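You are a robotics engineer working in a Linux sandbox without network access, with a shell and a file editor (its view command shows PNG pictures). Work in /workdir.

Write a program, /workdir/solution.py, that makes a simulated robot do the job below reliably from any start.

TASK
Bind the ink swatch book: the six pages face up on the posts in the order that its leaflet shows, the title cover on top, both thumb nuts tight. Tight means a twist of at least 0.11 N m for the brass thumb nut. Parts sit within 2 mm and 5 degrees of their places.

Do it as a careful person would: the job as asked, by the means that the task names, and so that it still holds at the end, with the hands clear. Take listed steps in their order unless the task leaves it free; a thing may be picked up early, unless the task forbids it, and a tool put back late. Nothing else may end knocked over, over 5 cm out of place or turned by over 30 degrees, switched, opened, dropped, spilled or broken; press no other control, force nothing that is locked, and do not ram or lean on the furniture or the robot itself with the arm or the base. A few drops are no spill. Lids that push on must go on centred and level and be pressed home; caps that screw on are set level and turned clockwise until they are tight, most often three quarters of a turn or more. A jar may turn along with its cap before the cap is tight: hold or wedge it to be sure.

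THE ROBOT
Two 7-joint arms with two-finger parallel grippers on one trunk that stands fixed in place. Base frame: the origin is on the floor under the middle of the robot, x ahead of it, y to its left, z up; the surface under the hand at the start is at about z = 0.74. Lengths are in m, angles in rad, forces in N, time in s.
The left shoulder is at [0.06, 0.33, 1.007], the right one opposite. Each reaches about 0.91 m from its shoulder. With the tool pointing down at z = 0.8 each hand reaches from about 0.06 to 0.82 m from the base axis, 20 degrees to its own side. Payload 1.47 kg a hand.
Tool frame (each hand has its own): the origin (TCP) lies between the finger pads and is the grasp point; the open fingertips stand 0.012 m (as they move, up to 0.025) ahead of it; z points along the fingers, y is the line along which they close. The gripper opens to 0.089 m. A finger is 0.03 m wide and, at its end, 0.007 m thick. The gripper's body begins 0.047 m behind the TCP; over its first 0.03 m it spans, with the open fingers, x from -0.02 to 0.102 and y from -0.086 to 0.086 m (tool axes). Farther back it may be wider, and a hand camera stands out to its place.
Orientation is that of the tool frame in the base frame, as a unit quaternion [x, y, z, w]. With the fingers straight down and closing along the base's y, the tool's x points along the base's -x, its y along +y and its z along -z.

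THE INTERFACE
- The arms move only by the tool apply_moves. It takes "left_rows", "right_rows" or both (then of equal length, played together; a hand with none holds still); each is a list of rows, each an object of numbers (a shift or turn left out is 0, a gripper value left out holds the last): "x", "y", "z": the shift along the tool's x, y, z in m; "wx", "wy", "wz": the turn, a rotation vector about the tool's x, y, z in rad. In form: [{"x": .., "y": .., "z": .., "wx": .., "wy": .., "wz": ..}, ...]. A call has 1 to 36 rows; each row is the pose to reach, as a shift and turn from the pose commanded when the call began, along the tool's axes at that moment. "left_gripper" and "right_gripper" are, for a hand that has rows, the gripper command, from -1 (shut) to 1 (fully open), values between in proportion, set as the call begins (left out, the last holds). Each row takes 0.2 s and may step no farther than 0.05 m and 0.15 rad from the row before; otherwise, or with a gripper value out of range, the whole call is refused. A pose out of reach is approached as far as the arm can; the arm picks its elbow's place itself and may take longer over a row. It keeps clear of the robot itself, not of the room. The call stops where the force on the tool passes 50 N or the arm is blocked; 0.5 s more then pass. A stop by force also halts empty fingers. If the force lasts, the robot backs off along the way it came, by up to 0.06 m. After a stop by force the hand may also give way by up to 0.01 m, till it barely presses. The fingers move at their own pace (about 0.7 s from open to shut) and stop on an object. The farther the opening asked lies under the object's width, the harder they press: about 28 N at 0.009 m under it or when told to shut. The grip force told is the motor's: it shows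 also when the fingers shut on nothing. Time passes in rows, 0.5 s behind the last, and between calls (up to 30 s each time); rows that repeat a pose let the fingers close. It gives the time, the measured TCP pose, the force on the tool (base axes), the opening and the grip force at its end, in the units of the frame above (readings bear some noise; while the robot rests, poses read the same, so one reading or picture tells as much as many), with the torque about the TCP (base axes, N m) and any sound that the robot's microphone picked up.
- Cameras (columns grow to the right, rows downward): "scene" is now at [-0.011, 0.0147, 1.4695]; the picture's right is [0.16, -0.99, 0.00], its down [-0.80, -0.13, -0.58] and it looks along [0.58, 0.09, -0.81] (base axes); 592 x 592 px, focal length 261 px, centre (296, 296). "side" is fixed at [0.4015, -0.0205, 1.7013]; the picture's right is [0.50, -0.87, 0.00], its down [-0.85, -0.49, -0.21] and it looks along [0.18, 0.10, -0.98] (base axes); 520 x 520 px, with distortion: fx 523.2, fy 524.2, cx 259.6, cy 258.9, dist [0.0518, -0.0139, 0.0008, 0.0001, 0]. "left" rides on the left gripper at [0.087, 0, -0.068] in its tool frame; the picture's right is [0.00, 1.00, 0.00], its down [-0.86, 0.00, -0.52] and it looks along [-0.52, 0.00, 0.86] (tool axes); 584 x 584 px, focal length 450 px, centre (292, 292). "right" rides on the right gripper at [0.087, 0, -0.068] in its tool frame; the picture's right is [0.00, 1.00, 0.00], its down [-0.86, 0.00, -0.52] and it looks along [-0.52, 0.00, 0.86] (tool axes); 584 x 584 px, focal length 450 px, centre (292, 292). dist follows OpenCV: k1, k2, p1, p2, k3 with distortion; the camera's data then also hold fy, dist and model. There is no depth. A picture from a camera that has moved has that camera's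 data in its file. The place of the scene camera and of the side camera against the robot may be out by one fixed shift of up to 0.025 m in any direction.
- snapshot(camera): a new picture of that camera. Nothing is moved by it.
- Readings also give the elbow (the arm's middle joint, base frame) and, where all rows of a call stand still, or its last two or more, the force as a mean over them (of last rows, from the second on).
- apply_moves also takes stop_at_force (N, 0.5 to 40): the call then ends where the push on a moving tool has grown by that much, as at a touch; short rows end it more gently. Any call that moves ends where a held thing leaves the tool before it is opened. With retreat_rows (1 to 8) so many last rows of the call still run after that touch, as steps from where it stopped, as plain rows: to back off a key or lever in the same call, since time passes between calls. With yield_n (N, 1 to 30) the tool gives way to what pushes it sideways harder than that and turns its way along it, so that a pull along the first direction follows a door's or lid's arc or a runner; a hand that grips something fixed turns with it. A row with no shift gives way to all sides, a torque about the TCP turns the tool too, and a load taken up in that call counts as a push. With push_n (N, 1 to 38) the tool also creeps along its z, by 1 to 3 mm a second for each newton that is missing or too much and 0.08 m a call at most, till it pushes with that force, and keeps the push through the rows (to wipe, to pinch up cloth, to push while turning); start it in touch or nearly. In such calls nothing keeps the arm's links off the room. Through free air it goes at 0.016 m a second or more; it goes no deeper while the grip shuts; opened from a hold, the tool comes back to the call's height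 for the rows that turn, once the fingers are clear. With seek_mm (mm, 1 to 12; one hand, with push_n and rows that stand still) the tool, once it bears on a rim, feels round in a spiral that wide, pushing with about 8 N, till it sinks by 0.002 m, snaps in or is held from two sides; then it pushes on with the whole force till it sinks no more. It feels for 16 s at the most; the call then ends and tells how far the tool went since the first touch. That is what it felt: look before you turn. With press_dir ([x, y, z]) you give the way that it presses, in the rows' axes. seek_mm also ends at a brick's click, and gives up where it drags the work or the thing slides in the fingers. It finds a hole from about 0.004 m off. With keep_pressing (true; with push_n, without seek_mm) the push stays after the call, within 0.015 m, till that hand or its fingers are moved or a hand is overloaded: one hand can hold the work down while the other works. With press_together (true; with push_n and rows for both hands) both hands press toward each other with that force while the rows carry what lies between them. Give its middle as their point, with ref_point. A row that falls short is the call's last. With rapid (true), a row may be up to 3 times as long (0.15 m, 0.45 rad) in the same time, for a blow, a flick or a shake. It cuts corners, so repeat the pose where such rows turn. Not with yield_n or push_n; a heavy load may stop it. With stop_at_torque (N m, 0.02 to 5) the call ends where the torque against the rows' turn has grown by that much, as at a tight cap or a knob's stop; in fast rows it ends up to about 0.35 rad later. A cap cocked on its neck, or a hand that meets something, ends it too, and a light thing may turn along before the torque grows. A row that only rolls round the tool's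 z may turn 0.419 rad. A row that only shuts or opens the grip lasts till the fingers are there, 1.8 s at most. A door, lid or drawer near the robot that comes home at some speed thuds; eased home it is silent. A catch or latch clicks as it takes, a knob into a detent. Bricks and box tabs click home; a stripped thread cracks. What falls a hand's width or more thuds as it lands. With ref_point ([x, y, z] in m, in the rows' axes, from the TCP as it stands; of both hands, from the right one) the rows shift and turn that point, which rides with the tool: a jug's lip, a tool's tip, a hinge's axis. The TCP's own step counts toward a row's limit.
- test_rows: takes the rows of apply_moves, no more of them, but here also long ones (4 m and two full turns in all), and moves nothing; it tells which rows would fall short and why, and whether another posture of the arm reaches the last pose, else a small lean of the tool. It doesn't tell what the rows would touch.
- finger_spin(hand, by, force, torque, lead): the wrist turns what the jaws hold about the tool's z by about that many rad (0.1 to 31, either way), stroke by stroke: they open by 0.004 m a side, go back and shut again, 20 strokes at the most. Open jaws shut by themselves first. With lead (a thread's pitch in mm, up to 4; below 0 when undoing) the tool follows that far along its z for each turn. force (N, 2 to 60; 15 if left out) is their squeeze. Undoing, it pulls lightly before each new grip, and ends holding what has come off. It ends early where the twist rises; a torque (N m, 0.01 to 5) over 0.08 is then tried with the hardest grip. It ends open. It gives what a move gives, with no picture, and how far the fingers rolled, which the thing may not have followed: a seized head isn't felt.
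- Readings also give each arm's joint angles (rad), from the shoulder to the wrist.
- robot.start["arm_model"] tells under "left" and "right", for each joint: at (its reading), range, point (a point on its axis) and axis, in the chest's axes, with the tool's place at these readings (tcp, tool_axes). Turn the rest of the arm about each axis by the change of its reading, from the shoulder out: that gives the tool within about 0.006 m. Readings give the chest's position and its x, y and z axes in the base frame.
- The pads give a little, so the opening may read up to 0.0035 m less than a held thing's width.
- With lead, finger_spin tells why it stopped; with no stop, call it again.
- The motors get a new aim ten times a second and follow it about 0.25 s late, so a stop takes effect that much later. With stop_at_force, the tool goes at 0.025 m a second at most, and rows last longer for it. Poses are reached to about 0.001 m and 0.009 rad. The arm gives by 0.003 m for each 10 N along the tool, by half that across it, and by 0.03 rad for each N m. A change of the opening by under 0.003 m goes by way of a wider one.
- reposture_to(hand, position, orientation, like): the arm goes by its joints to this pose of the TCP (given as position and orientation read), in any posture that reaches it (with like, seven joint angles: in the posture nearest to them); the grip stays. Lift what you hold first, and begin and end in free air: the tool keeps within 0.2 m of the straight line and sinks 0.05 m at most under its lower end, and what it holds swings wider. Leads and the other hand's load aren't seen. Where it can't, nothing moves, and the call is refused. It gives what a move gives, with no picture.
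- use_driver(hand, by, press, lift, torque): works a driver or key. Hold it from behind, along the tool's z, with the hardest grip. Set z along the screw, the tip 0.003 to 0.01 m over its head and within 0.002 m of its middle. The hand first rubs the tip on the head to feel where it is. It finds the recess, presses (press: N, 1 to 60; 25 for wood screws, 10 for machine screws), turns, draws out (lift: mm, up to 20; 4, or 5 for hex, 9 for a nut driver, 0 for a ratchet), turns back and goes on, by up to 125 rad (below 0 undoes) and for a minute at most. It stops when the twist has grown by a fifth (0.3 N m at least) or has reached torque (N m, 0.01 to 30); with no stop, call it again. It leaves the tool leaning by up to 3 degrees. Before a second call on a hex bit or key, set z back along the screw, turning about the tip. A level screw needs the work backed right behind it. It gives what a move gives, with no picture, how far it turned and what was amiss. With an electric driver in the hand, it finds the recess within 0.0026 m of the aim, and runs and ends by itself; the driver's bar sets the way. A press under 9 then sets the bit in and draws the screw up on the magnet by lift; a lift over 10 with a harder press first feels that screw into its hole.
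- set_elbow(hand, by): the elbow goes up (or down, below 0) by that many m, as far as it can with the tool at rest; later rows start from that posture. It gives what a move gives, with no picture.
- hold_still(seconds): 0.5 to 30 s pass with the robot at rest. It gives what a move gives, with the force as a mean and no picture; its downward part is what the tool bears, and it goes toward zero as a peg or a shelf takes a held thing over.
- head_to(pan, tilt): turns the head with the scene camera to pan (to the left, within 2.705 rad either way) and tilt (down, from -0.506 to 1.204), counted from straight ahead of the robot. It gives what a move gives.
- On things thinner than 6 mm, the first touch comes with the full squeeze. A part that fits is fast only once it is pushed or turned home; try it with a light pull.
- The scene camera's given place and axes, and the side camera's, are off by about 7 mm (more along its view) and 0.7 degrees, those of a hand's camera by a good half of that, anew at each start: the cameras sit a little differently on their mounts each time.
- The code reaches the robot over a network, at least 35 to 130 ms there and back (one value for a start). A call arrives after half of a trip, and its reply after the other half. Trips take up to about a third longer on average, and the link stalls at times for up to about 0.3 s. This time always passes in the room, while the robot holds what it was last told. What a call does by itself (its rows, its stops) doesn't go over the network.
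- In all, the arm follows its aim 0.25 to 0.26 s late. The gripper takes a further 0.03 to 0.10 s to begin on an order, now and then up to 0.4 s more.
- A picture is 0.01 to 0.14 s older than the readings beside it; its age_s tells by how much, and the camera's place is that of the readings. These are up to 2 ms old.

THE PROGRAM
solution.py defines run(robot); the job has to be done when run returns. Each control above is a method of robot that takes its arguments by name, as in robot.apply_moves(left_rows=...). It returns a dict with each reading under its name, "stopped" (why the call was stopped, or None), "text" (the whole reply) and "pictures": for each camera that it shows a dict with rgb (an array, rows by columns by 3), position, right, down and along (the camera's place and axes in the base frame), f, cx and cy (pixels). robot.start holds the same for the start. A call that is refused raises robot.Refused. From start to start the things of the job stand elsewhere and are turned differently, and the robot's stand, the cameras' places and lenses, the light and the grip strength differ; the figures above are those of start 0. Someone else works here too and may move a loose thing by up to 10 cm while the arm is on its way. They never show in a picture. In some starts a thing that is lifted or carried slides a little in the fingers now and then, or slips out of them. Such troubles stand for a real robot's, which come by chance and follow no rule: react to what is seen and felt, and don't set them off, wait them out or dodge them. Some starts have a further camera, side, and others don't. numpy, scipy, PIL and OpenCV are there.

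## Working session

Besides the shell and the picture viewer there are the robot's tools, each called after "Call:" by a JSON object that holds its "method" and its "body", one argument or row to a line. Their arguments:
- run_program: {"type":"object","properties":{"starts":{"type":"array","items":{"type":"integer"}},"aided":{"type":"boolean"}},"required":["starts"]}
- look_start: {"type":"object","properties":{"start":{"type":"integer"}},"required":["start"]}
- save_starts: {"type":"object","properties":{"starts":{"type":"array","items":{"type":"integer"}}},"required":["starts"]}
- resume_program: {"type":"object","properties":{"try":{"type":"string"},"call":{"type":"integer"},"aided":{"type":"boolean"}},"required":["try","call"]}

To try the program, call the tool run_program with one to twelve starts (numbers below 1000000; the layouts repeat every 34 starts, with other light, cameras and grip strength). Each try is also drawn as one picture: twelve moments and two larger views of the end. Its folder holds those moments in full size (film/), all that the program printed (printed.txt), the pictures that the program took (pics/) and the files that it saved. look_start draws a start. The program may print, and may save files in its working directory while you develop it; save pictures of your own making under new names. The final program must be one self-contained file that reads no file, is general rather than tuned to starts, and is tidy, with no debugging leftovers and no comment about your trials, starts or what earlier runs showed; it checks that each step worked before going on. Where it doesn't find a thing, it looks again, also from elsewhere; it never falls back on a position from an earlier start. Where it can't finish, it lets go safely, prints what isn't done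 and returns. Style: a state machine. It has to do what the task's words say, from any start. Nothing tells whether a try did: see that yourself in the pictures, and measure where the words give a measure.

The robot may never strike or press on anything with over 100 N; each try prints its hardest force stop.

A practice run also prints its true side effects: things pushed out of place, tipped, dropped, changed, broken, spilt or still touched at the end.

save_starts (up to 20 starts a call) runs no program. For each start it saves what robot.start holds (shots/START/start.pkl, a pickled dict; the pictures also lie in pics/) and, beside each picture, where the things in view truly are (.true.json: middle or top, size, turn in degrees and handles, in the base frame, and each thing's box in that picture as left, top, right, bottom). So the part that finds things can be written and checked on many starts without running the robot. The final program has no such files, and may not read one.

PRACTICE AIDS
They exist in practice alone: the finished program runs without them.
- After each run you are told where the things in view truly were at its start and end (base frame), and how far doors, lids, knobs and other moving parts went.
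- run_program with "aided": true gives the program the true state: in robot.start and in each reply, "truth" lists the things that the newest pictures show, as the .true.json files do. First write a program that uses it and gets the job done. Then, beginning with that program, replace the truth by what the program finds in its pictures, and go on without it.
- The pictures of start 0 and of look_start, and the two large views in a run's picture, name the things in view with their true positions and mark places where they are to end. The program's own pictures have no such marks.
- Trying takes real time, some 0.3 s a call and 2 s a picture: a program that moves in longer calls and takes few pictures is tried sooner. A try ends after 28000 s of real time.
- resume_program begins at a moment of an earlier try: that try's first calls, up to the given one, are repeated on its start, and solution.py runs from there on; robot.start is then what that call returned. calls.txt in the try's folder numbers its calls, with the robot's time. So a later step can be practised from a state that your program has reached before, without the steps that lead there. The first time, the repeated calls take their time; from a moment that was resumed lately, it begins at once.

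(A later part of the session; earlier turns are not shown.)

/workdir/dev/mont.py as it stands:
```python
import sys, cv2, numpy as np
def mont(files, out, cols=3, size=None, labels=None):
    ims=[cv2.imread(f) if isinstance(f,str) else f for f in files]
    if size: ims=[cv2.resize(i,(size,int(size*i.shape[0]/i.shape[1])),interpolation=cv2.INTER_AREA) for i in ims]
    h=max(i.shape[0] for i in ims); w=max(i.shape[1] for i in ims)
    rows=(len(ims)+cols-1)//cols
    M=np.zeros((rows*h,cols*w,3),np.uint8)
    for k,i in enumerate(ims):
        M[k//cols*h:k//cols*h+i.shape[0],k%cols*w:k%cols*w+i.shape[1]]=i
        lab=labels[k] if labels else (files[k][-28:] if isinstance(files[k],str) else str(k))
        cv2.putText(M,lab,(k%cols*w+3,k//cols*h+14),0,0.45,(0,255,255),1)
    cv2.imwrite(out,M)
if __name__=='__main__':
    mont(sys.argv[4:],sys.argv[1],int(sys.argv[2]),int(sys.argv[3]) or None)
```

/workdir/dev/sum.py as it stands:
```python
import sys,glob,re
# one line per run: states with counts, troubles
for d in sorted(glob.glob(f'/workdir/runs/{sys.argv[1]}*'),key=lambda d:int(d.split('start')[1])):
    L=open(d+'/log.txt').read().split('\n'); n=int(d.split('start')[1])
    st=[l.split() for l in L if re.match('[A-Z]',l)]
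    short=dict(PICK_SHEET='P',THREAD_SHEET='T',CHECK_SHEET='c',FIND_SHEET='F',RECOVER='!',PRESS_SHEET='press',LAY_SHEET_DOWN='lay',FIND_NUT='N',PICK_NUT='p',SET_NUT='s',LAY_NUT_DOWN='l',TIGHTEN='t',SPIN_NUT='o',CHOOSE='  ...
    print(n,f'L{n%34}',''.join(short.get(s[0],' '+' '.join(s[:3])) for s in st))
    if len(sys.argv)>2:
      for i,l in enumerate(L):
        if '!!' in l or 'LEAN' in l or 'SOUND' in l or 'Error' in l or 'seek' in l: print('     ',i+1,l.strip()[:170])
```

Call:
{"method": "run_program", "body": {
  "starts": [109,105,112,114,120,125,128,130,131,132,117,123],
  "aided": true
}}

```text
start 109: the program ran to its end; ended at 745 s after 364 calls; force stops 0; side effects: none; picture: runs/016_start109/film.png
truly, at the start (base frame, m): black swatch page middle [0.69, -0.18, 0.761], turned 3.0 degrees; purple swatch page middle [0.69, 0.135, 0.761], turned -2.0 degrees; blue swatch page middle [0.69, -0.265, 0.761], turned 178.0 degrees; teal swatch page middle [0.69, 0.305, 0.761], turned 1.0 degrees; green swatch page middle [0.69, 0.22, 0.761], turned -178.0 degrees; red swatch page middle [0.69, -0.095, 0.761], turned -3.0 degrees; title cover middle [0.81, 0.1, 0.761], turned -93.0 degrees; brass thumb nut middle [0.555, 0.084, 0.745], turned 69.0 degrees; brass thumb nut middle [0.602, -0.287, 0.748], turned -101.0 degrees; address label middle [0.675, 0.71, 0.815], turned -90.0 degrees; label feeder middle [0.716, 0.71, 0.777], turned -90.0 degrees
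truly, at the end (base frame, m): black swatch page middle [0.7, 0.02, 0.756], turned -91.0 degrees; purple swatch page middle [0.701, 0.02, 0.759], turned -91.0 degrees; blue swatch page middle [0.701, 0.02, 0.761], turned -91.0 degrees; teal swatch page middle [0.7, 0.02, 0.764], turned -91.0 degrees; green swatch page middle [0.7, 0.02, 0.766], turned -91.0 degrees; red swatch page middle [0.7, 0.02, 0.768], turned -91.0 degrees; title cover middle [0.701, 0.02, 0.771], turned -90.0 degrees; brass thumb nut middle [0.717, 0.052, 0.778], turned 40.0 degrees; brass thumb nut middle [0.718, -0.012, 0.778], turned -132.0 degrees; address label middle [0.675, 0.71, 0.815], turned -90.0 degrees; label feeder middle [0.716, 0.71, 0.777], turned -90.0 degrees

start 105: the program ran to its end; ended at 826 s after 326 calls; force stops 0; side effects: none; picture: runs/016_start105/film.png
truly, at the start (base frame, m): black swatch page middle [0.59, -0.23, 0.761], turned 3.0 degrees; purple swatch page middle [0.59, 0.085, 0.761], turned -2.0 degrees; blue swatch page middle [0.59, -0.315, 0.761], turned 178.0 degrees; teal swatch page middle [0.59, 0.255, 0.761], turned 1.0 degrees; green swatch page middle [0.59, 0.17, 0.761], turned -178.0 degrees; red swatch page middle [0.59, -0.145, 0.761], turned -3.0 degrees; title cover middle [0.71, 0.05, 0.761], turned -93.0 degrees; brass thumb nut middle [0.501, 0.009, 0.748], turned -67.0 degrees; brass thumb nut middle [0.692, -0.265, 0.757], turned 79.0 degrees; post cover middle [0.6, -0.03, 0.767], turned -90.0 degrees; grey project board middle [0.635, -0.03, 0.75], turned -90.0 degrees
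truly, at the end (base frame, m): black swatch page middle [0.6, -0.031, 0.756], turned -90.0 degrees; purple swatch page middle [0.6, -0.031, 0.759], turned -90.0 degrees; blue swatch page middle [0.6, -0.031, 0.761], turned -90.0 degrees; teal swatch page middle [0.599, -0.03, 0.764], turned -90.0 degrees; green swatch page middle [0.6, -0.031, 0.766], turned -90.0 degrees; red swatch page middle [0.6, -0.031, 0.768], turned -90.0 degrees; title cover middle [0.6, -0.031, 0.771], turned -90.0 degrees; brass thumb nut middle [0.617, -0.062, 0.778], turned -28.0 degrees; brass thumb nut middle [0.616, 0.002, 0.778], turned 53.0 degrees; address label middle [0.575, 0.66, 0.815], turned -90.0 degrees; label feeder middle [0.616, 0.66, 0.777], turned -90.0 degrees; post cover middle [0.6, -0.03, 0.767], turned -90.0 degrees; grey project board middle [0.635, -0.03, 0.75], turned -90.0 degrees

start 112: the program ran to its end; ended at 713 s after 293 calls; force stops 0; side effects: none; picture: runs/016_start112/film.png
truly, at the start (base frame, m): black swatch page middle [0.59, -0.13, 0.761], turned 3.0 degrees; purple swatch page middle [0.59, 0.185, 0.761], turned -2.0 degrees; blue swatch page middle [0.59, -0.215, 0.761], turned 178.0 degrees; teal swatch page middle [0.59, 0.355, 0.761], turned 1.0 degrees; green swatch page middle [0.59, 0.27, 0.761], turned -178.0 degrees; red swatch page middle [0.59, -0.045, 0.761], turned -3.0 degrees; title cover middle [0.71, 0.15, 0.761], turned -93.0 degrees; brass thumb nut middle [0.769, -0.03, 0.748], turned 100.0 degrees; brass thumb nut middle [0.516, 0.056, 0.757], turned -166.0 degrees; post cover middle [0.6, 0.07, 0.767], turned -90.0 degrees; grey project board middle [0.635, 0.07, 0.75], turned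 -90.0 degrees
truly, at the end (base frame, m): black swatch page middle [0.6, 0.07, 0.756], turned -90.0 degrees; purple swatch page middle [0.599, 0.07, 0.759], turned -90.0 degrees; blue swatch page middle [0.6, 0.071, 0.761], turned -90.0 degrees; teal swatch page middle [0.6, 0.071, 0.764], turned -90.0 degrees; green swatch page middle [0.599, 0.07, 0.766], turned -89.0 degrees; red swatch page middle [0.6, 0.07, 0.768], turned -90.0 degrees; title cover middle [0.6, 0.07, 0.771], turned -89.0 degrees; brass thumb nut middle [0.617, 0.038, 0.778], turned 103.0 degrees; brass thumb nut middle [0.616, 0.102, 0.778], turned 164.0 degrees; address label middle [0.575, 0.76, 0.815], turned -90.0 degrees; label feeder middle [0.616, 0.76, 0.777], turned -90.0 degrees; post cover middle [0.6, 0.07, 0.767], turned -89.0 degrees; grey project board middle [0.635, 0.07, 0.75], turned -90.0 degrees

start 114: the program ran to its end; ended at 805 s after 351 calls; force stops 0; side effects: none; picture: runs/016_start114/film.png
truly, at the start (base frame, m): black swatch page middle [0.54, -0.23, 0.761], turned 3.0 degrees; purple swatch page middle [0.54, 0.085, 0.761], turned -2.0 degrees; blue swatch page middle [0.54, -0.315, 0.761], turned 178.0 degrees; teal swatch page middle [0.54, 0.255, 0.761], turned 1.0 degrees; green swatch page middle [0.54, 0.17, 0.761], turned -178.0 degrees; red swatch page middle [0.54, -0.145, 0.761], turned -3.0 degrees; title cover middle [0.66, 0.05, 0.761], turned -93.0 degrees; brass thumb nut middle [0.625, -0.134, 0.757], turned 86.0 degrees; brass thumb nut middle [0.453, -0.273, 0.75], turned -90.0 degrees; post cover middle [0.55, -0.03, 0.767], turned -90.0 degrees; grey project board middle [0.585, -0.03, 0.75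], turned -90.0 degrees
truly, at the end (base frame, m): black swatch page middle [0.55, -0.03, 0.756], turned -89.0 degrees; purple swatch page middle [0.55, -0.029, 0.759], turned -89.0 degrees; blue swatch page middle [0.55, -0.03, 0.761], turned -89.0 degrees; teal swatch page middle [0.549, -0.029, 0.764], turned -90.0 degrees; green swatch page middle [0.55, -0.03, 0.766], turned -89.0 degrees; red swatch page middle [0.55, -0.03, 0.768], turned -89.0 degrees; title cover middle [0.55, -0.029, 0.771], turned -89.0 degrees; brass thumb nut middle [0.567, -0.062, 0.778], turned 65.0 degrees; brass thumb nut middle [0.567, 0.002, 0.778], turned -123.0 degrees; address label middle [0.525, 0.66, 0.815], turned -90.0 degrees; label feeder middle [0.566, 0.66, 0.777], turned -90.0 degrees; post cover middle [0.55, -0.03, 0.767], turned -89.0 degrees; swatch book leaflet middle [0.868, 0.068, 0.873], turned -87.0 degrees; grey project board middle [0.585, -0.03, 0.75], turned -90.0 degrees

start 120: the program ran to its end; ended at 759 s after 322 calls; force stops 0; side effects: none; picture: runs/016_start120/film.png
truly, at the start (base frame, m): black swatch page middle [0.59, -0.13, 0.761], turned 3.0 degrees; purple swatch page middle [0.59, 0.185, 0.761], turned -2.0 degrees; blue swatch page middle [0.59, -0.215, 0.761], turned 178.0 degrees; teal swatch page middle [0.59, 0.355, 0.761], turned 1.0 degrees; green swatch page middle [0.59, 0.27, 0.761], turned -178.0 degrees; red swatch page middle [0.59, -0.045, 0.761], turned -3.0 degrees; title cover middle [0.71, 0.15, 0.761], turned -93.0 degrees; brass thumb nut middle [0.486, -0.199, 0.745], turned -102.0 degrees; brass thumb nut middle [0.73, -0.102, 0.757], turned 33.0 degrees; post cover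 middle [0.6, 0.07, 0.767], turned -90.0 degrees; grey project board middle [0.635, 0.07, 0.75], turned -90.0 degrees
truly, at the end (base frame, m): black swatch page middle [0.6, 0.07, 0.756], turned -90.0 degrees; purple swatch page middle [0.6, 0.069, 0.759], turned -89.0 degrees; blue swatch page middle [0.6, 0.07, 0.761], turned -90.0 degrees; teal swatch page middle [0.6, 0.07, 0.764], turned -90.0 degrees; green swatch page middle [0.6, 0.069, 0.766], turned -89.0 degrees; red swatch page middle [0.6, 0.07, 0.768], turned -90.0 degrees; title cover middle [0.6, 0.07, 0.771], turned -90.0 degrees; brass thumb nut middle [0.617, 0.038, 0.778], turned -64.0 degrees; brass thumb nut middle [0.617, 0.102, 0.778], turned 25.0 degrees; address label middle [0.576, 0.76, 0.815], turned -90.0 degrees; label feeder middle [0.616, 0.76, 0.777], turned -90.0 degrees; post cover middle [0.6, 0.07, 0.767], turned -89.0 degrees; grey project board middle [0.635, 0.07, 0.75], turned -90.0 degrees

start 125: the program ran to its end; ended at 774 s after 335 calls; force stops 0; side effects: none; picture: runs/016_start125/film.png
truly, at the start (base frame, m): black swatch page middle [0.64, -0.13, 0.761], turned 3.0 degrees; purple swatch page middle [0.64, 0.185, 0.761], turned -2.0 degrees; blue swatch page middle [0.64, -0.215, 0.761], turned 178.0 degrees; teal swatch page middle [0.64, 0.355, 0.761], turned 1.0 degrees; green swatch page middle [0.64, 0.27, 0.761], turned -178.0 degrees; red swatch page middle [0.64, -0.045, 0.761], turned -3.0 degrees; title cover middle [0.76, 0.15, 0.761], turned -93.0 degrees; brass thumb nut middle [0.537, -0.196, 0.745], turned 147.0 degrees; brass thumb nut middle [0.515, -0.073, 0.745], turned -74.0 degrees; post cover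 middle [0.65, 0.07, 0.767], turned -90.0 degrees; grey project board middle [0.685, 0.07, 0.75], turned -90.0 degrees
truly, at the end (base frame, m): black swatch page middle [0.65, 0.069, 0.756], turned -89.0 degrees; purple swatch page middle [0.65, 0.069, 0.759], turned -89.0 degrees; blue swatch page middle [0.65, 0.069, 0.761], turned -89.0 degrees; teal swatch page middle [0.65, 0.07, 0.764], turned -89.0 degrees; green swatch page middle [0.65, 0.07, 0.766], turned -89.0 degrees; red swatch page middle [0.65, 0.07, 0.768], turned -89.0 degrees; title cover middle [0.65, 0.07, 0.771], turned -89.0 degrees; brass thumb nut middle [0.667, 0.038, 0.778], turned -105.0 degrees; brass thumb nut middle [0.667, 0.102, 0.778], turned -112.0 degrees; address label middle [0.626, 0.76, 0.815], turned -90.0 degrees; label feeder middle [0.666, 0.76, 0.777], turned -90.0 degrees; post cover middle [0.65, 0.07, 0.767], turned -89.0 degrees

start 128: the program ran to its end; ended at 777 s after 309 calls; force stops 0; side effects: none; picture: runs/016_start128/film.png
truly, at the start (base frame, m): black swatch page middle [0.54, -0.23, 0.761], turned 3.0 degrees; purple swatch page middle [0.54, 0.085, 0.761], turned -2.0 degrees; blue swatch page middle [0.54, -0.315, 0.761], turned 178.0 degrees; teal swatch page middle [0.54, 0.255, 0.761], turned 1.0 degrees; green swatch page middle [0.54, 0.17, 0.761], turned -178.0 degrees; red swatch page middle [0.54, -0.145, 0.761], turned -3.0 degrees; title cover middle [0.66, 0.05, 0.761], turned -93.0 degrees; brass thumb nut middle [0.665, -0.22, 0.757], turned -95.0 degrees; brass thumb nut middle [0.438, -0.376, 0.745], turned -84.0 degrees; post cover middle [0.55, -0.03, 0.767], turned -90.0 degrees; grey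 project board middle [0.585, -0.03, 0.75], turned -90.0 degrees
truly, at the end (base frame, m): black swatch page middle [0.55, -0.029, 0.756], turned -90.0 degrees; purple swatch page middle [0.55, -0.03, 0.759], turned -89.0 degrees; blue swatch page middle [0.55, -0.03, 0.761], turned -89.0 degrees; teal swatch page middle [0.55, -0.03, 0.764], turned -89.0 degrees; green swatch page middle [0.55, -0.03, 0.766], turned -89.0 degrees; red swatch page middle [0.55, -0.03, 0.768], turned -89.0 degrees; title cover middle [0.55, -0.03, 0.771], turned -89.0 degrees; brass thumb nut middle [0.567, 0.002, 0.778], turned -122.0 degrees; brass thumb nut middle [0.567, -0.062, 0.778], turned -75.0 degrees; address label middle [0.525, 0.66, 0.815], turned -90.0 degrees; label feeder middle [0.566, 0.66, 0.777], turned -90.0 degrees; post cover middle [0.55, -0.03, 0.767], turned -89.0 degrees; grey project board middle [0.585, -0.03, 0.75], turned -90.0 degrees; swatch book leaflet middle [0.852, -0.092, 0.873], turned -84.0 degrees

start 130: the program ran to its end; ended at 768 s after 315 calls; force stops 0; side effects: none; picture: runs/016_start130/film.png
truly, at the start (base frame, m): black swatch page middle [0.54, -0.23, 0.761], turned 3.0 degrees; purple swatch page middle [0.54, 0.085, 0.761], turned -2.0 degrees; blue swatch page middle [0.54, -0.315, 0.761], turned 178.0 degrees; teal swatch page middle [0.54, 0.255, 0.761], turned 1.0 degrees; green swatch page middle [0.54, 0.17, 0.761], turned -178.0 degrees; red swatch page middle [0.54, -0.145, 0.761], turned -3.0 degrees; title cover middle [0.66, 0.05, 0.761], turned -93.0 degrees; brass thumb nut middle [0.685, -0.075, 0.757], turned -109.0 degrees; brass thumb nut middle [0.435, -0.115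, 0.745], turned 144.0 degrees; post cover middle [0.55, -0.03, 0.767], turned -90.0 degrees; grey project board middle [0.585, -0.03, 0.75], turned -90.0 degrees
truly, at the end (base frame, m): black swatch page middle [0.55, -0.03, 0.756], turned -89.0 degrees; purple swatch page middle [0.55, -0.03, 0.759], turned -90.0 degrees; blue swatch page middle [0.55, -0.03, 0.761], turned -89.0 degrees; teal swatch page middle [0.55, -0.03, 0.764], turned -89.0 degrees; green swatch page middle [0.55, -0.03, 0.766], turned -89.0 degrees; red swatch page middle [0.55, -0.031, 0.768], turned -90.0 degrees; title cover middle [0.55, -0.03, 0.771], turned -90.0 degrees; brass thumb nut middle [0.567, 0.002, 0.778], turned -138.0 degrees; brass thumb nut middle [0.567, -0.062, 0.778], turned -82.0 degrees; address label middle [0.525, 0.66, 0.815], turned -90.0 degrees; label feeder middle [0.566, 0.66, 0.777], turned -90.0 degrees; post cover middle [0.55, -0.03, 0.767], turned -89.0 degrees; grey project board middle [0.585, -0.03, 0.75], turned -90.0 degrees

start 131: the program ran to its end; ended at 759 s after 330 calls; force stops 0; side effects: none; picture: runs/016_start131/film.png
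truly, at the start (base frame, m): black swatch page middle [0.69, -0.13, 0.761], turned 3.0 degrees; purple swatch page middle [0.69, 0.185, 0.761], turned -2.0 degrees; blue swatch page middle [0.69, -0.215, 0.761], turned 178.0 degrees; teal swatch page middle [0.69, 0.355, 0.761], turned 1.0 degrees; green swatch page middle [0.69, 0.27, 0.761], turned -178.0 degrees; red swatch page middle [0.69, -0.045, 0.761], turned -3.0 degrees; title cover middle [0.81, 0.15, 0.761], turned -93.0 degrees; brass thumb nut middle [0.78, -0.165, 0.757], turned -40.0 degrees; brass thumb nut middle [0.618, -0.227, 0.757], turned -90.0 degrees; address label middle [0.675, 0.76, 0.815], turned -90.0 degrees; label feeder middle [0.716, 0.76, 0.777], turned -90.0 degrees
truly, at the end (base frame, m): black swatch page middle [0.7, 0.071, 0.756], turned -90.0 degrees; purple swatch page middle [0.7, 0.07, 0.759], turned -90.0 degrees; blue swatch page middle [0.7, 0.071, 0.761], turned -90.0 degrees; teal swatch page middle [0.7, 0.071, 0.764], turned -90.0 degrees; green swatch page middle [0.7, 0.07, 0.766], turned -89.0 degrees; red swatch page middle [0.7, 0.071, 0.768], turned -90.0 degrees; title cover middle [0.7, 0.07, 0.771], turned -89.0 degrees; brass thumb nut middle [0.717, 0.102, 0.778], turned -92.0 degrees; brass thumb nut middle [0.717, 0.038, 0.778], turned 171.0 degrees; address label middle [0.675, 0.76, 0.815], turned -90.0 degrees; label feeder middle [0.716, 0.76, 0.777], turned -90.0 degrees

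start 132: the program ran to its end; ended at 661 s after 276 calls; force stops 0; side effects: none; picture: runs/016_start132/film.png
truly, at the start (base frame, m): black swatch page middle [0.59, -0.13, 0.761], turned 3.0 degrees; purple swatch page middle [0.59, 0.185, 0.761], turned -2.0 degrees; blue swatch page middle [0.59, -0.215, 0.761], turned 178.0 degrees; teal swatch page middle [0.59, 0.355, 0.761], turned 1.0 degrees; green swatch page middle [0.59, 0.27, 0.761], turned -178.0 degrees; red swatch page middle [0.59, -0.045, 0.761], turned -3.0 degrees; title cover middle [0.71, 0.15, 0.761], turned -93.0 degrees; brass thumb nut middle [0.741, 0.02, 0.757], turned 168.0 degrees; brass thumb nut middle [0.772, 0.139, 0.745], turned -36.0 degrees; post cover middle [0.6, 0.07, 0.767], turned -90.0 degrees; grey project board middle [0.635, 0.07, 0.75], turned -90.0 degrees
truly, at the end (base frame, m): black swatch page middle [0.6, 0.07, 0.756], turned -90.0 degrees; purple swatch page middle [0.6, 0.07, 0.759], turned -90.0 degrees; blue swatch page middle [0.6, 0.069, 0.761], turned -90.0 degrees; teal swatch page middle [0.6, 0.069, 0.764], turned -90.0 degrees; green swatch page middle [0.6, 0.07, 0.766], turned -89.0 degrees; red swatch page middle [0.6, 0.07, 0.768], turned -89.0 degrees; title cover middle [0.6, 0.07, 0.771], turned -89.0 degrees; brass thumb nut middle [0.617, 0.102, 0.778], turned 143.0 degrees; brass thumb nut middle [0.617, 0.038, 0.778], turned -74.0 degrees; address label middle [0.576, 0.76, 0.815], turned -90.0 degrees; label feeder middle [0.616, 0.76, 0.777], turned -90.0 degrees; post cover middle [0.6, 0.07, 0.767], turned -89.0 degrees; grey project board middle [0.635, 0.07, 0.75], turned -90.0 degrees

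start 117: the program ran to its end; ended at 757 s after 303 calls; force stops 0; side effects: none; picture: runs/016_start117/film.png
truly, at the start (base frame, m): black swatch page middle [0.54, -0.23, 0.761], turned 3.0 degrees; purple swatch page middle [0.54, 0.085, 0.761], turned -2.0 degrees; blue swatch page middle [0.54, -0.315, 0.761], turned 178.0 degrees; teal swatch page middle [0.54, 0.255, 0.761], turned 1.0 degrees; green swatch page middle [0.54, 0.17, 0.761], turned -178.0 degrees; red swatch page middle [0.54, -0.145, 0.761], turned -3.0 degrees; title cover middle [0.66, 0.05, 0.761], turned -93.0 degrees; brass thumb nut middle [0.72, -0.082, 0.747], turned 38.0 degrees; brass thumb nut middle [0.625, -0.347, 0.757], turned 103.0 degrees; post cover middle [0.55, -0.03, 0.767], turned -90.0 degrees; grey project board middle [0.585, -0.03, 0.75], turned -90.0 degrees
truly, at the end (base frame, m): black swatch page middle [0.55, -0.03, 0.756], turned -89.0 degrees; purple swatch page middle [0.55, -0.03, 0.759], turned -90.0 degrees; blue swatch page middle [0.55, -0.03, 0.761], turned -90.0 degrees; teal swatch page middle [0.551, -0.031, 0.764], turned -89.0 degrees; green swatch page middle [0.55, -0.03, 0.766], turned -90.0 degrees; red swatch page middle [0.55, -0.031, 0.768], turned -89.0 degrees; title cover middle [0.551, -0.03, 0.771], turned -89.0 degrees; brass thumb nut middle [0.567, 0.002, 0.778], turned 16.0 degrees; brass thumb nut middle [0.567, -0.062, 0.778], turned 73.0 degrees; address label middle [0.525, 0.66, 0.815], turned -90.0 degrees; label feeder middle [0.566, 0.66, 0.777], turned -90.0 degrees; post cover middle [0.55, -0.03, 0.767], turned -89.0 degrees; grey project board middle [0.585, -0.03, 0.75],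 turned -90.0 degrees

start 123: the program ran to its end; ended at 766 s after 337 calls; force stops 0; side effects: none; picture: runs/016_start123/film.png
truly, at the start (base frame, m): black swatch page middle [0.59, -0.13, 0.761], turned 3.0 degrees; purple swatch page middle [0.59, 0.185, 0.761], turned -2.0 degrees; blue swatch page middle [0.59, -0.215, 0.761], turned 178.0 degrees; teal swatch page middle [0.59, 0.355, 0.761], turned 1.0 degrees; green swatch page middle [0.59, 0.27, 0.761], turned -178.0 degrees; red swatch page middle [0.59, -0.045, 0.761], turned -3.0 degrees; title cover middle [0.71, 0.15, 0.761], turned -93.0 degrees; brass thumb nut middle [0.683, -0.248, 0.757], turned -120.0 degrees; brass thumb nut middle [0.499, 0.111, 0.75], turned 90.0 degrees; post cover middle [0.6, 0.07, 0.767], turned -90.0 degrees; grey project board middle [0.635, 0.07, 0.75], turned -90.0 degrees
truly, at the end (base frame, m): black swatch page middle [0.6, 0.071, 0.756], turned -90.0 degrees; purple swatch page middle [0.6, 0.071, 0.759], turned -90.0 degrees; blue swatch page middle [0.6, 0.071, 0.761], turned -90.0 degrees; teal swatch page middle [0.6, 0.07, 0.764], turned -90.0 degrees; green swatch page middle [0.6, 0.071, 0.766], turned -90.0 degrees; red swatch page middle [0.6, 0.07, 0.768], turned -90.0 degrees; title cover middle [0.6, 0.071, 0.771], turned -90.0 degrees; brass thumb nut middle [0.617, 0.038, 0.778], turned -152.0 degrees; brass thumb nut middle [0.617, 0.102, 0.778], turned -56.0 degrees; address label middle [0.575, 0.76, 0.815], turned -90.0 degrees; label feeder middle [0.616, 0.76, 0.777], turned -90.0 degrees; post cover middle [0.6, 0.07, 0.767], turned -89.0 degrees; grey project board middle [0.635, 0.07,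 0.75], turned -90.0 degrees
```

```bash
cd /workdir; python3 dev/sum.py 016 v; for d in runs/016_*; do echo $d $(grep -A3 "^TIGHTEN" $d/log.txt | grep best_nut | grep -o "yaw[-0-9.]* " | tr -d '\n') "|" $(sed -n '/^INSPECT/,$p' $d/log.txt | grep best_nut | head -1| grep -o "yaw[-0-9.]* " | tr -d '\n') $(sed -n '/^INSPECT/,$p' $d/log.txt | grep best_nut | grep -o "s: \[.*s0...." | tr -d '\n'); done
```

```text
105 L3 S R C C PTc PTTc PTc PTTc PTc PT!FPP!FPFPFc PTc Npso o o Npso o o t t I. END t826 real1132
      286 RECOVER red t213 c149 real261 !! stopped in row 15 (right hand): the held thing left the tool; the commanded pose is now the measured one
      308 RECOVER red t260 c160 real328 !! stopped in row 2 (right hand): the held thing left the tool; the commanded pose is now the measured one
109 L7 S R C C PTc PTc PTc PTc PTc PTTc PTTc Npso o o Npso o o o t t I. END t745 real1121
112 L10 S R C C PTc PTTc PTc PTc PTTc PTc PTc Npso o NplNpso o t t I. END t713 real960
114 L12 S R C C PTc PTc PTc PTc PTc PTTc PFPTc NplNpso o Npso o o t t I. END t805 real1048
117 L15 S R C C PTc PTc PTc PTc PTc PTTc PTc NpNpNpNpso o o Npso o o t t I. END t757 real1025
120 L18 S R C C PTc PTc PTc PTTTc PTc PTc PTc Npso o o NplNplNpso o t t I. END t759 real1026
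123 L21 S R C C PTc PTTT!Fc PTc PTTc PTTcpressc PTc PTTc Npso o o Npso o o t t I. END t766 real1067
      174 RECOVER purple t137 c91 real172 !! stopped in row 1 (left hand): the held thing left the tool; the commanded pose is now the measured one
125 L23 S R C C PTc PTc PTc PTTTc PTc PTc PTc Npso o o NplNplNpso o o t t I. END t774 real1066
128 L26 S R C C PTc PTc PTc PTc PTc PTc PTc Npso o o NplNplNpso o o t t I. END t777 real1056
130 L28 S R C C PTc PTc PTc PTc PTc PTTc PFPTc Npso o o NplNplNpso o o t t I. END t768 real988
131 L29 S R C C PTc PTTc PTc PTc PTc PTTTc PTc Npso o o Npso o o t t I. END t759 real1062
132 L30 S R C C PTc PTTc PTTc PTc PTc PTc PTc Npso o o Npso o t t I. END t661 real905
runs/016_start105 yaw-25.0 yaw61.0 yaw-26.0 yaw53.0 | yaw-28.0 yaw53.0 s: [617.1 2.2 780.1] tilt0.2 az-170 s0.88/s: [617.2 -62.3 780. ] tilt0.1 az70 s0.78/
runs/016_start109 yaw40.0 yaw-128.0 | yaw40.0 yaw-132.0 s: [717.6 52.3 780.6] tilt0.2 az115 s0.93/s: [717.7 -11.9 780.3] tilt0.0 az126 s0.87/
runs/016_start112 yaw103.0 yaw164.0 yaw103.0 yaw164.0 | yaw103.0 yaw164.0 s: [615.8 101.3 780. ] tilt0.2 az-82 s0.90/s: [616.9 36.9 780. ] tilt0.2 az-62 s0.89/
runs/016_start114 | yaw65.0 yaw-123.0 s: [566.6 3.8 780.5] tilt0.1 az-69 s0.89/s: [567.4 -60.5 780.4] tilt0.2 az121 s0.87/
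runs/016_start117 yaw17.0 yaw77.0 yaw16.0 yaw77.0 | yaw16.0 yaw73.0 s: [566.4 2.6 780.3] tilt0.1 az117 s0.93/s: [567.1 -61.5 780.3] tilt0.1 az103 s0.81/
runs/016_start120 yaw-64.0 yaw28.0 yaw-64.0 yaw25.0 | yaw-64.0 yaw25.0 s: [616.8 101. 781.1] tilt0.2 az86 s0.91/s: [617.4 36.8 781.2] tilt0.3 az40 s0.87/
runs/016_start123 yaw-144.0 yaw-48.0 yaw-144.0 yaw-56.0 | yaw-152.0 yaw-56.0 s: [617.1 101.9 780.7] tilt0.1 az-53 s0.91/s: [617.8 37.7 780.7] tilt0.1 az111 s0.93/
runs/016_start125 yaw-106.0 yaw-113.0 | yaw-105.0 yaw-112.0 s: [666. 102.4 780.3] tilt0.1 az4 s0.87/s: [666.5 38.4 780.1] tilt0.2 az5 s0.85/
runs/016_start128 yaw-118.0 yaw-75.0 yaw-122.0 yaw-75.0 | yaw-122.0 yaw-75.0 s: [566.8 2.2 781.1] tilt0.1 az-48 s0.91/s: [567.6 -61.9 781. ] tilt0.0 az-140 s0.88/
runs/016_start130 yaw-135.0 yaw-75.0 yaw-139.0 yaw-75.0 | yaw-138.0 yaw-82.0 s: [566.1 1.6 780.8] tilt0.1 az141 s0.88/s: [566.8 -62.6 780.8] tilt0.2 az-15 s0.89/
runs/016_start131 yaw-90.0 yaw174.0 yaw-93.0 yaw174.0 | yaw-92.0 yaw171.0 s: [717.8 101.8 779.9] tilt0.1 az49 s0.86/s: [718.3 37.4 780.1] tilt0.1 az112 s0.82/
runs/016_start132 yaw145.0 yaw-74.0 yaw142.0 yaw-74.0 | yaw143.0 yaw-74.0 s: [616.7 102.8 780.3] tilt0.2 az-65 s0.88/s: [617.4 38.4 780.2] tilt0.1 az45 s0.89/
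```

View /workdir/runs/016_start109/film.png

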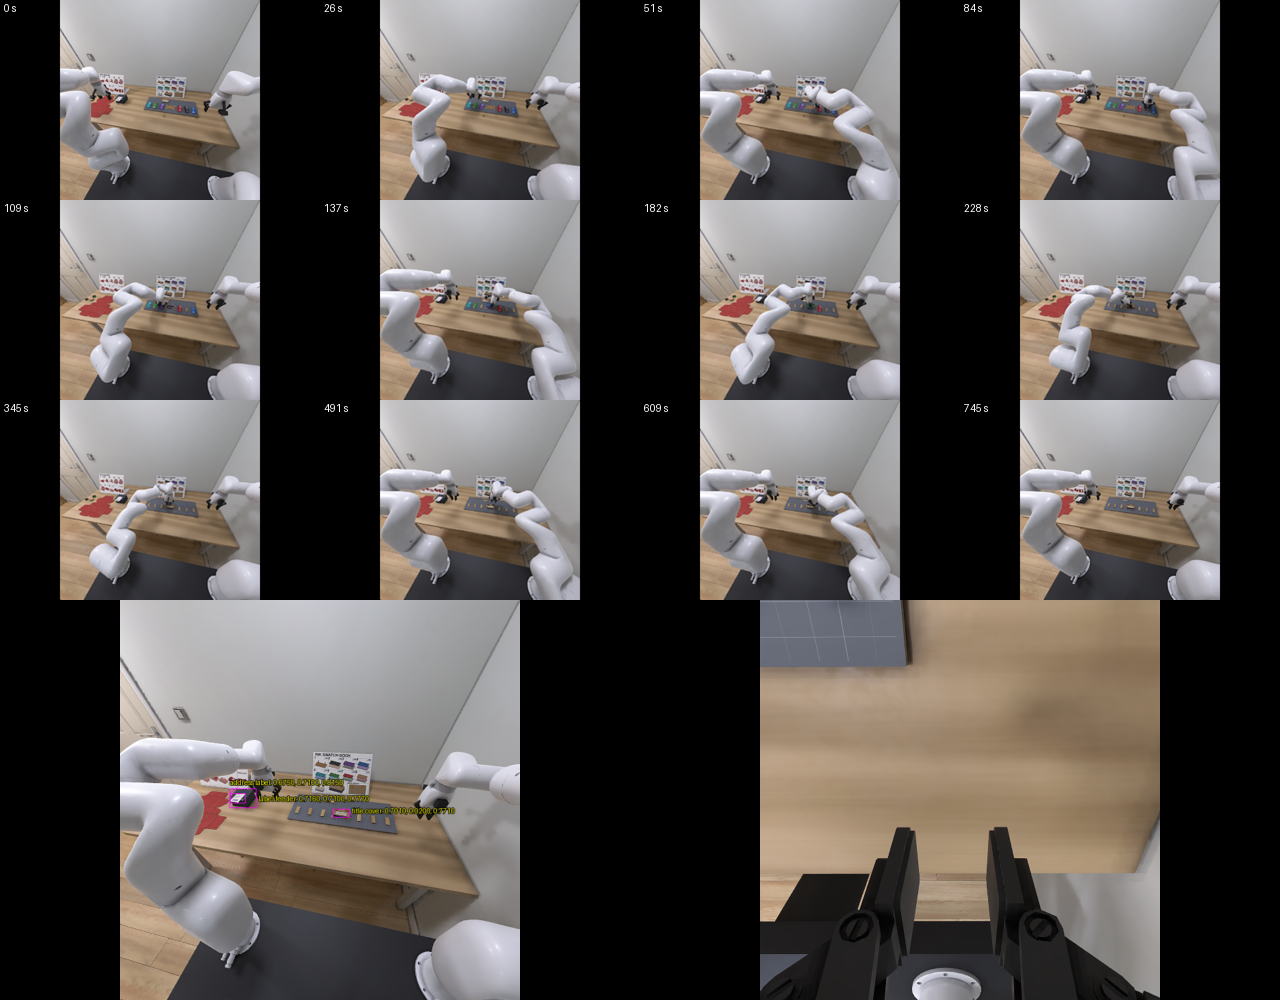

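```bash
cd /workdir && sed -n 283,352p runs/016_start105/log.txt | cut -c1-215 | sed 's/el\[.*\] q\[[^]]*\]//'
```

```text
      see_held_sheet: grip [-0.2 -0.3 15. ]
THREAD_SHEET red t209 c148 real258
    c149 t213 apply_ r n15 [599.8 -29.6 816.9] y91 p-0 r0 o39.6 g0 F[ 0.3  0.3 -0.2]   STOP stopped in row 15 (right hand): the held thing left the tool; the commanded pos
RECOVER red t213 c149 real261 !! stopped in row 15 (right hand): the held thing left the tool; the commanded pose is now the measured one
    c150 t214 apply_ r n2 [598.2 -29.7 846.5] y91 p-0 r0 o39.8 g0 F[ 0.  -0.4  0. ]   
FIND_SHEET red t214 c150 real262
    c151 t217 apply_ r n13 [580.1 -28.8 940.6] y-180 p-25 r0 o88.6 g0 F[1.2 0.6 0. ]  gripper=1.0 
    c152 LOOK v57 r [579.8 -28.7 940.3] y-180 p-25 r-0
      find_sheets 1.0s: red [596.9 -31.9 779. ] yaw-89.5 tilt18.8 s1.00; title [710.7  50.9 761.9] yaw-92.7 tilt1.2 s0.98
PICK_SHEET red t217 c152 real266
      plan_sheet_grasp 23.8s: right [592.3 -19.9 798.2] y-90 p0 r19 open64 touchTrue then [599.9 -17.6 799.3] y-90 p0 r8
    c153 t243 apply_ r n13 [591.7 -20.1 834.1] y-89 p0 r19 o63.7 g0 F[ 0.1 -0.5  0. ]  gripper=0.44 
    c154 LOOK v58 r [592.  -20.  833.9] y-89 p0 r19
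      refit_sheet 0.0s: red [596.9 -32.7 778.3] yaw-89.3 tilt19.0 s0.93/1.00 T[597. -32. 776.] yaw-90.0 tilt19
      plan_sheet_grasp 0.2s: right [591.8  10.1 798.5] y-90 p-1 r19 open64 touchTrue then [602.7  13.5 795.7] y-90 p0 r-0
PICK_SHEET red t243 c154 real303
      plan_sheet_grasp 10.0s: right [591.8  10.1 798.5] y-90 p-1 r19 open64 touchTrue then [602.7  13.5 795.7] y-90 p0 r-0
    c155 t253 apply_ r n2 [592.5  10.6 832.3] y-90 p-0 r19 o63.7 g0 F[ 0.  -0.3 -0.7]  gripper=0.44 
    c156 LOOK v59 r [592.3  10.  832.3] y-90 p-0 r19
      refit_sheet 0.0s: red [596.7 -32.1 778.5] yaw-89.4 tilt18.9 s0.98/1.00 T[597. -32. 776.] yaw-90.0 tilt19
      plan_sheet_grasp 0.2s: right [591.9  -8.1 798.3] y-89 p0 r19 open64 touchTrue then [602.8  -5.6 795.5] y-90 p0 r-0
    c157 t254 apply_ r n2 [592.   -7.7 816.5] y-89 p0 r19 o63.7 g0 F[-0.5 -0.4  0.5]   
    c158 t257 apply_ r n11 [592.7  -8.5 796.1] y-89 p0 r19 o63.7 g0 F[0.9 0.5 1.1]  t_force=3.5 
    c159 t258 apply_ r n1 [592.7  -8.5 796.5] y-89 p0 r19 o52.0 g22 F[0.3 0.1 0.7]  gripper=-0.1 
    c160 t260 apply_ r n2 [591.7  -9.  826.2] y-89 p0 r19 o39.8 g0 F[0.4 0.5 0.3]   STOP stopped in row 2 (right hand): the held thing left the tool; the commanded pose is
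RECOVER red t260 c160 real328 !! stopped in row 2 (right hand): the held thing left the tool; the commanded pose is now the measured one
    c161 t261 apply_ r n2 [591.4  -9.4 857. ] y-89 p0 r19 o39.8 g0 F[ 0.1 -0.2  1.3]   
FIND_SHEET red t261 c161 real329
    c162 t264 apply_ r n13 [574.9 -32.9 940. ] y180 p-25 r0 o88.6 g0 F[-0.4  0.7 -0.9]  gripper=1.0 
    c163 LOOK v60 r [574.7 -32.5 939.7] y180 p-25 r0
      find_sheets 1.1s: title [710.9  51.2 761.7] yaw-92.6 tilt1.1 s0.98
    c164 t268 apply_ r n14 [594.7  -5.9 892.1] y90 p-25 r0 o88.6 g0 F[ 0.9  0.7 -0.3]  gripper=1.0 
    c165 LOOK v61 r [594.8  -5.1 892. ] y90 p-25 r0
      find_sheets 0.9s: red [609.1 -33.6 782.3] yaw-92.0 tilt24.5 s1.00
PICK_SHEET red t268 c165 real338
      plan_sheet_grasp 16.3s: right [610.7  12.1 793.9] y88 p-9 r-0 open59 touchFalse then None
    c166 t287 apply_ r n4 [609.6  13.9 829.4] y88 p-9 r0 o59.5 g0 F[-0.1  0.   0.4]  gripper=0.33 
    c167 LOOK v62 r [609.9  14.  829.5] y88 p-9 r-0
      refit_sheet 0.0s: red [609.4 -34.3 782.5] yaw-92.0 tilt24.7 s0.95/1.00 T[609. -34. 780.] yaw-92.0 tilt25
      plan_sheet_grasp 0.3s: right [611.   11.5 793.9] y88 p-9 r0 open59 touchFalse then None
    c168 t288 apply_ r n2 [611.2  10.7 811.5] y88 p-9 r0 o59.5 g0 F[ 1.1  0.6 -0.3]   
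    c169 t291 apply_ r n10 [612.4  10.6 792.4] y88 p-9 r0 o59.5 g0 F[ 0.4 -0.2  0.2]  t_force=3.5 
    c170 t292 apply_ r n1 [611.6  10.9 794.7] y88 p-9 r0 o36.6 g2 F[-2.8  0.2  3.3]  gripper=-0.21 
    c171 t294 apply_ r n1 [611.5  10.7 794.6] y88 p-9 r0 o59.1 g0 F[-0.1  0.1  0.1]  gripper=0.33 
    c172 t295 apply_ r n2 [612.1   9.7 827. ] y88 p-9 r-0 o59.1 g0 F[ 0.  -0.7 -0.8]   
FIND_SHEET red t295 c172 real378
    c173 t298 apply_ r n14 [588.6 -33.2 952.8] y-180 p-25 r-0 o88.9 g0 F[0.2 0.  0.1]  gripper=1.0 
    c174 LOOK v63 r [588.2 -33.4 952.9] y-180 p-25 r-0
      find_sheets 1.1s: red [602.6 -33.  780.1] yaw-89.8 tilt22.1 s0.98; title [710.4  51.1 761.9] yaw-92.8 tilt1.1 s0.98
PICK_SHEET red t298 c174 real383
      plan_sheet_grasp 14.8s: right [602.8 -78.8 793.3] y-90 p-20 r0 open60 touchFalse then None
    c175 t318 apply_ r n14 [601.8 -79.4 828.1] y-90 p-20 r0 o59.8 g0 F[ 0.  -0.7 -0.1]  gripper=0.35 
    c176 LOOK v64 r [602.1 -79.7 827.9] y-90 p-20 r0
      refit_sheet 0.0s: red [603.1 -33.3 780.5] yaw-90.0 tilt21.9 s1.00/1.00 T[604. -33. 778.] yaw-90.0 tilt22
      plan_sheet_grasp 0.3s: right [603.2 -79.1 793.3] y-90 p-20 r0 open60 touchFalse then None
    c177 t319 apply_ r n2 [602.6 -77.6 810.8] y-90 p-20 r-0 o59.8 g0 F[ 0.7 -0.2 -0.8]   
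    c178 t322 apply_ r n10 [604.9 -79.6 793.5] y-90 p-20 r0 o59.8 g0 F[-0.8  0.5  0.1]  t_force=3.5 
    c179 t322 apply_ r n1 [606.2 -80.1 796.9] y-90 p-20 r0 o38.5 g5 F[ 1.6 -0.3  4.2]  gripper=-0.19 
    c180 t324 apply_ r n1 [606.4 -80.4 796.7] y-90 p-20 r0 o60.0 g0 F[ 0.2  0.4 -0.2]  gripper=0.35 
    c181 t325 apply_ r n2 [604.  -78.9 828.7] y-90 p-20 r0 o60.0 g0 F[ 0.  -0.2 -0.3]   
FIND_SHEET red t325 c181 real417
    c182 t328 apply_ r n14 [582.3 -35.1 950.3] y-180 p-25 r-0 o88.7 g0 F[-0.2  0.6 -0.2]  gripper=1.0 
    c183 LOOK v65 r [582.1 -35.  950.4] y-180 p-25 r-0
      find_sheets 1.0s: red [600.4 -29.5 771.1] yaw-90.1 tilt0.8 s0.93; title [710.8  51.1 761.7] yaw-92.7 tilt1.1 s0.98
CHECK_SHEET red t328 c183 real422
    c184 t333 apply_ r n14 [599.3 -17.  847.8] y90 p-10 r-0 o88.7 g0 F[0.2 0.2 0. ]  gripper=1.0 
    c185 LOOK v66 r [599.6 -16.5 848. ] y90 p-10 r-0
      refit_sheet 0.0s: red [600.7 -29.6 771.3] yaw-89.8 tilt0.4 s0.92/1.00 T[600. -30. 769.] yaw-90.0 tilt0
CHOOSE red t333 c185 real426
PICK_SHEET title t333 c185 real426
```

```bash
cd /workdir && sed -n '/^PICK_NUT/,/^SET_NUT/p' runs/016_start117/log.txt | grep -v "brass_spots\|LOOK" | cut -c1-215 | sed 's/el\[.*\] q\[[^]]*\]//; s/T\[ 625.*//' | awk '/^FIND_NUT/{s=1} /measure_nut/{s=0} !s' | head -52; for s in 114 130; do grep -n -B6 "^FIND_SHEET" runs/016_start$s/log.txt | cut -c1-200 | sed 's/el\[.*\] q\[[^]]*\]//'; done
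```

```text
PICK_NUT 0 t255 c170 real300
      plan_nut_grasp 1.9s: right [722.9 -81.7 771.6] y171 p-20 r0 open30 touchFalse then None
    c171 t262 apply_ l n17 [560.2 355.2 970.3] y-180 p0 r0 o88.8 g0 F[-0.2  0.5  0. ]   
    c172 t265 apply_ r n13 [548.9 -39.8 867.7] y90 p-0 r0 o88.9 g0 F[ 0.  -0.1  0.2]  gripper=1.0 
    c174 t269 apply_ r n13 [552.6 -30.  868.1] y-180 p-5 r-0 o88.9 g0 F[-0.1 -0.1  0.1]  gripper=1.0 
      measure_cover: [549.9 -29.5 755.7] yaw-90.3 tilt0.0 s0.87 T[550. -30. 767.] yaw-90.0 tilt0
    c176 t271 apply_ r n7 [724.  -82.4 806.6] y170 p-20 r0 o29.7 g0 F[ 0.4  0.2 -0.4]  gripper=-0.33 
      best_nut 0.0s: [720.5 -81.4 749.1] tilt18.9 az-9 s0.44/1.00 T[720. -82. 747.] yaw37.0 tilt21 
      measure_nut 2.5s: [720.1 -81.4 749.5] tilt19.6 az-8 s0.76/1.00 T[720. -82. 747.] yaw37.0 tilt21 
PICK_NUT 0 t284 c184 real333
      plan_nut_grasp 2.2s: right [722.6 -81.7 772. ] y172 p-20 r0 open30 touchFalse then None
    c185 t292 apply_ r n19 [722.2 -80.6 807.3] y172 p-20 r0 o29.4 g0 F[ 0.1 -0.5  0.1]  gripper=-0.33 
      best_nut 0.0s: [720.4 -81.4 749.5] tilt19.6 az-8 s0.29/1.00 T[720. -82. 747.] yaw37.0 tilt21 
      measure_nut 1.7s: [720.2 -81.4 749.2] tilt19.3 az-11 s0.73/1.00 T[720. -82. 747.] yaw37.0 tilt21 
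PICK_NUT 0 t305 c193 real355
      plan_nut_grasp 1.8s: right [723.  -82.  770.8] y169 p-20 r0 open30 touchFalse then None
    c194 t313 apply_ r n20 [722.6 -82.2 805.2] y169 p-20 r0 o30.1 g0 F[-0.3  0.6  0.1]  gripper=-0.33 
      best_nut 0.0s: [720.3 -81.5 749.2] tilt19.3 az-11 s0.40/1.00 T[720. -82. 747.] yaw37.0 tilt21 
      measure_nut 1.5s: [720.2 -81.5 749.5] tilt20.0 az-13 s0.73/1.00 T[720. -82. 747.] yaw37.0 tilt21 
PICK_NUT 0 t326 c202 real377
      plan_nut_grasp 1.5s: right [731.9 -84.2 768.8] y-13 p-0 r0 open30 touchFalse then None
    c203 t332 apply_ r n9 [732.2 -84.4 804.8] y-13 p-0 r0 o29.6 g0 F[-0.5  0.7  0.2]  gripper=-0.33 
      best_nut 0.0s: [720.2 -81.4 749.5] tilt20.0 az-13 s0.77/1.00 T[720. -82. 747.] yaw37.0 tilt21 
    c205 t333 apply_ r n2 [731.3 -83.3 785.8] y-13 p-0 r-0 o29.6 g0 F[-0.3  0.   0. ]   
    c206 t336 apply_ r n10 [732.  -84.3 768.8] y-13 p-0 r0 o29.6 g0 F[-0.6  0.9 -0.4]  t_force=3.5 
    c207 t337 apply_ r n1 [732.1 -84.3 769. ] y-13 p-0 r0 o20.0 g28 F[0.1 0.6 0.1]  gripper=-0.82 
      best_nut 0.0s: [720.3 -81.8 749.5] tilt20.0 az-13 s0.57/0.71 T[720. -82. 747.] yaw37.0 tilt21 
    c209 t338 apply_ r n2 [731.9 -84.2 799.8] y-13 p-0 r0 o20.0 g28 F[-0.1 -0.5  0.3]   
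SET_NUT 0 t338 c209 real390
PICK_NUT 1 t526 c242 real694
      plan_nut_grasp 0.9s: right [ 624.7 -346.4  779.2] y-60 p-0 r0 open30 touchFalse then None
    c243 t534 apply_ r n21 [ 569.5 -116.5  860.5] y142 p-0 r-0 o88.3 g0 F[ 0.4  0.1 -0.1]  gripper=1.0 
    c244 t536 apply_ r n8 [549.4 -40.4 867. ] y90 p-0 r0 o88.3 g0 F[-0.3 -0.2  0.7]   
    c246 t539 apply_ r n13 [552.9 -29.3 868.9] y-180 p-5 r0 o88.3 g0 F[ 0.2 -0.2  0.1]  gripper=1.0 
      measure_cover: [549.6 -29.5 755.7] yaw-89.8 tilt0.0 s0.82 T[550. -30. 767.] yaw-89.0 tilt0
    c248 t543 apply_ r n18 [ 623.  -346.9  813.9] y-60 p-0 r0 o30.7 g0 F[ 0.9 -0.3  0.1]  gripper=-0.33 
      best_nut 0.0s: [ 624.5 -346.3  759.9] tilt0.0 az131 s0.91/1.00 T[567.   3. 778.] yaw17.0 tilt0 
    c250 t544 apply_ r n2 [ 624.2 -345.8  796.9] y-60 p0 r-0 o30.7 g0 F[-0.5  0.7  0.6]   
    c251 t547 apply_ r n10 [ 624.4 -347.3  779. ] y-60 p0 r-0 o30.7 g0 F[ 0.2 -0.2 -0.6]  t_force=3.5 
    c252 t548 apply_ r n1 [ 624.4 -347.3  779.2] y-60 p0 r-0 o20.0 g28 F[-0.5  0.2  0.3]  gripper=-0.82 
      best_nut 0.0s: [ 624.1 -346.9  759.9] tilt0.0 az120 s0.84/0.68 T[567.   3. 778.] yaw17.0 tilt0 T[ 624. -347.  758.] yaw103.0 tilt1
    c254 t549 apply_ r n2 [ 624.4 -346.   808.3] y-60 p0 r-0 o20.0 g28 F[ 0.7  0.  -0.4]   
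SET_NUT 1 t549 c254 real715
284-CHOOSE red t227 c150 real269
285-PICK_SHEET title t227 c150 real269
286-      plan_sheet_grasp 0.5s: left [663.3  54.5 776.3] y-93 p-0 r0 open68 touchFalse then [549.9 -28.7 792.1] y-90 p-0 r-0
287-    c151 t229 apply_ l n6 [661.8  55.9 810.5] y-93 p-0 r-0 o67.9 g0 F[-0.7  0.2  0.9]  gripper=0.53 
288-    c152 LOOK v56 l [661.6  55.8 810.9] y-93 p-0 r-0
289-      refit_sheet 0.2s: None
290:FIND_SHEET title t229 c152 real273
270-CHECK_SHEET red t222 c144 real255
271-    c145 LOOK v52 l [549.1 -30.6 828. ] y-90 p1 r-1
272-      refit_sheet 0.0s: red [548.9 -30.3 771.4] yaw-90.4 tilt0.0 s0.96/1.00 T[550. -30. 769.] yaw-90.0 tilt0
273-CHOOSE red t222 c145 real256
274-PICK_SHEET title t222 c145 real256
275-      plan_sheet_grasp 1.0s: None
276:FIND_SHEET title t222 c145 real257
```

```bash
cd /workdir && cat dev/snaps.py | head -40; grep -n "measure_cover" -B8 runs/016_start105/log.txt | grep LOOK | head
```

```text
import sys,pickle,cv2
sys.path.insert(0,'/workdir/dev')
from mont import mont
run=sys.argv[1]; cols=int(sys.argv[2]); size=int(sys.argv[3]) or None
import glob
d=glob.glob(f'/workdir/runs/{int(run):03d}_*')[0]
ims=[];labs=[]
for n in sys.argv[4:]:
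    r=pickle.load(open(f'{d}/snap_{int(n):03d}.pkl','rb')); ims.append(r['pic']['rgb'][...,::-1].copy()); labs.append(f"{n} {r['cam']} {r['tag']}")
mont(ims,'/workdir/dev/m1.png',cols,size,labs)
39-    c19 LOOK v9 l [599.2 -20.7 851.1] y-90 p-0 r0
41-    c21 LOOK v10 l [597.4 -29.1 852.8] y-180 p-5 r-0
65-    c35 LOOK v16 r [600.3 -38.2 849.7] y90 p-0 r-0
67-    c37 LOOK v17 r [603.5 -31.  850.7] y180 p-5 r-0
409-    c215 LOOK v77 r [601.3 -40.8 868. ] y90 p0 r-0
411-    c217 LOOK v78 r [603.7 -29.9 869.1] y180 p-5 r-0
499-    c268 LOOK v94 l [601.1 -19.6 866.8] y-90 p-0 r0
501-    c270 LOOK v95 l [602.  -29.6 870.1] y-180 p-5 r-0
```

```bash
cd /workdir && python3 - <<'EOF'
import cv2, numpy as np
a=[cv2.imread(f'runs/016_start105/v{k:03d}.png') for k in (9,10,58,62)]
a[0]=cv2.resize(a[0][140:440,120:470],None,fx=2,fy=2)[:584,:700]; a[1]=cv2.resize(a[1][140:440,120:470],None,fx=2,fy=2)[:584,:700]
a[2]=cv2.copyMakeBorder(a[2],0,0,0,116,0); a[3]=cv2.copyMakeBorder(a[3],0,0,0,116,0)
cv2.imwrite('dev/m1.png',np.vstack([np.hstack(a[:2]),np.hstack(a[2:])]))
EOF
```

```text
(no output)
```

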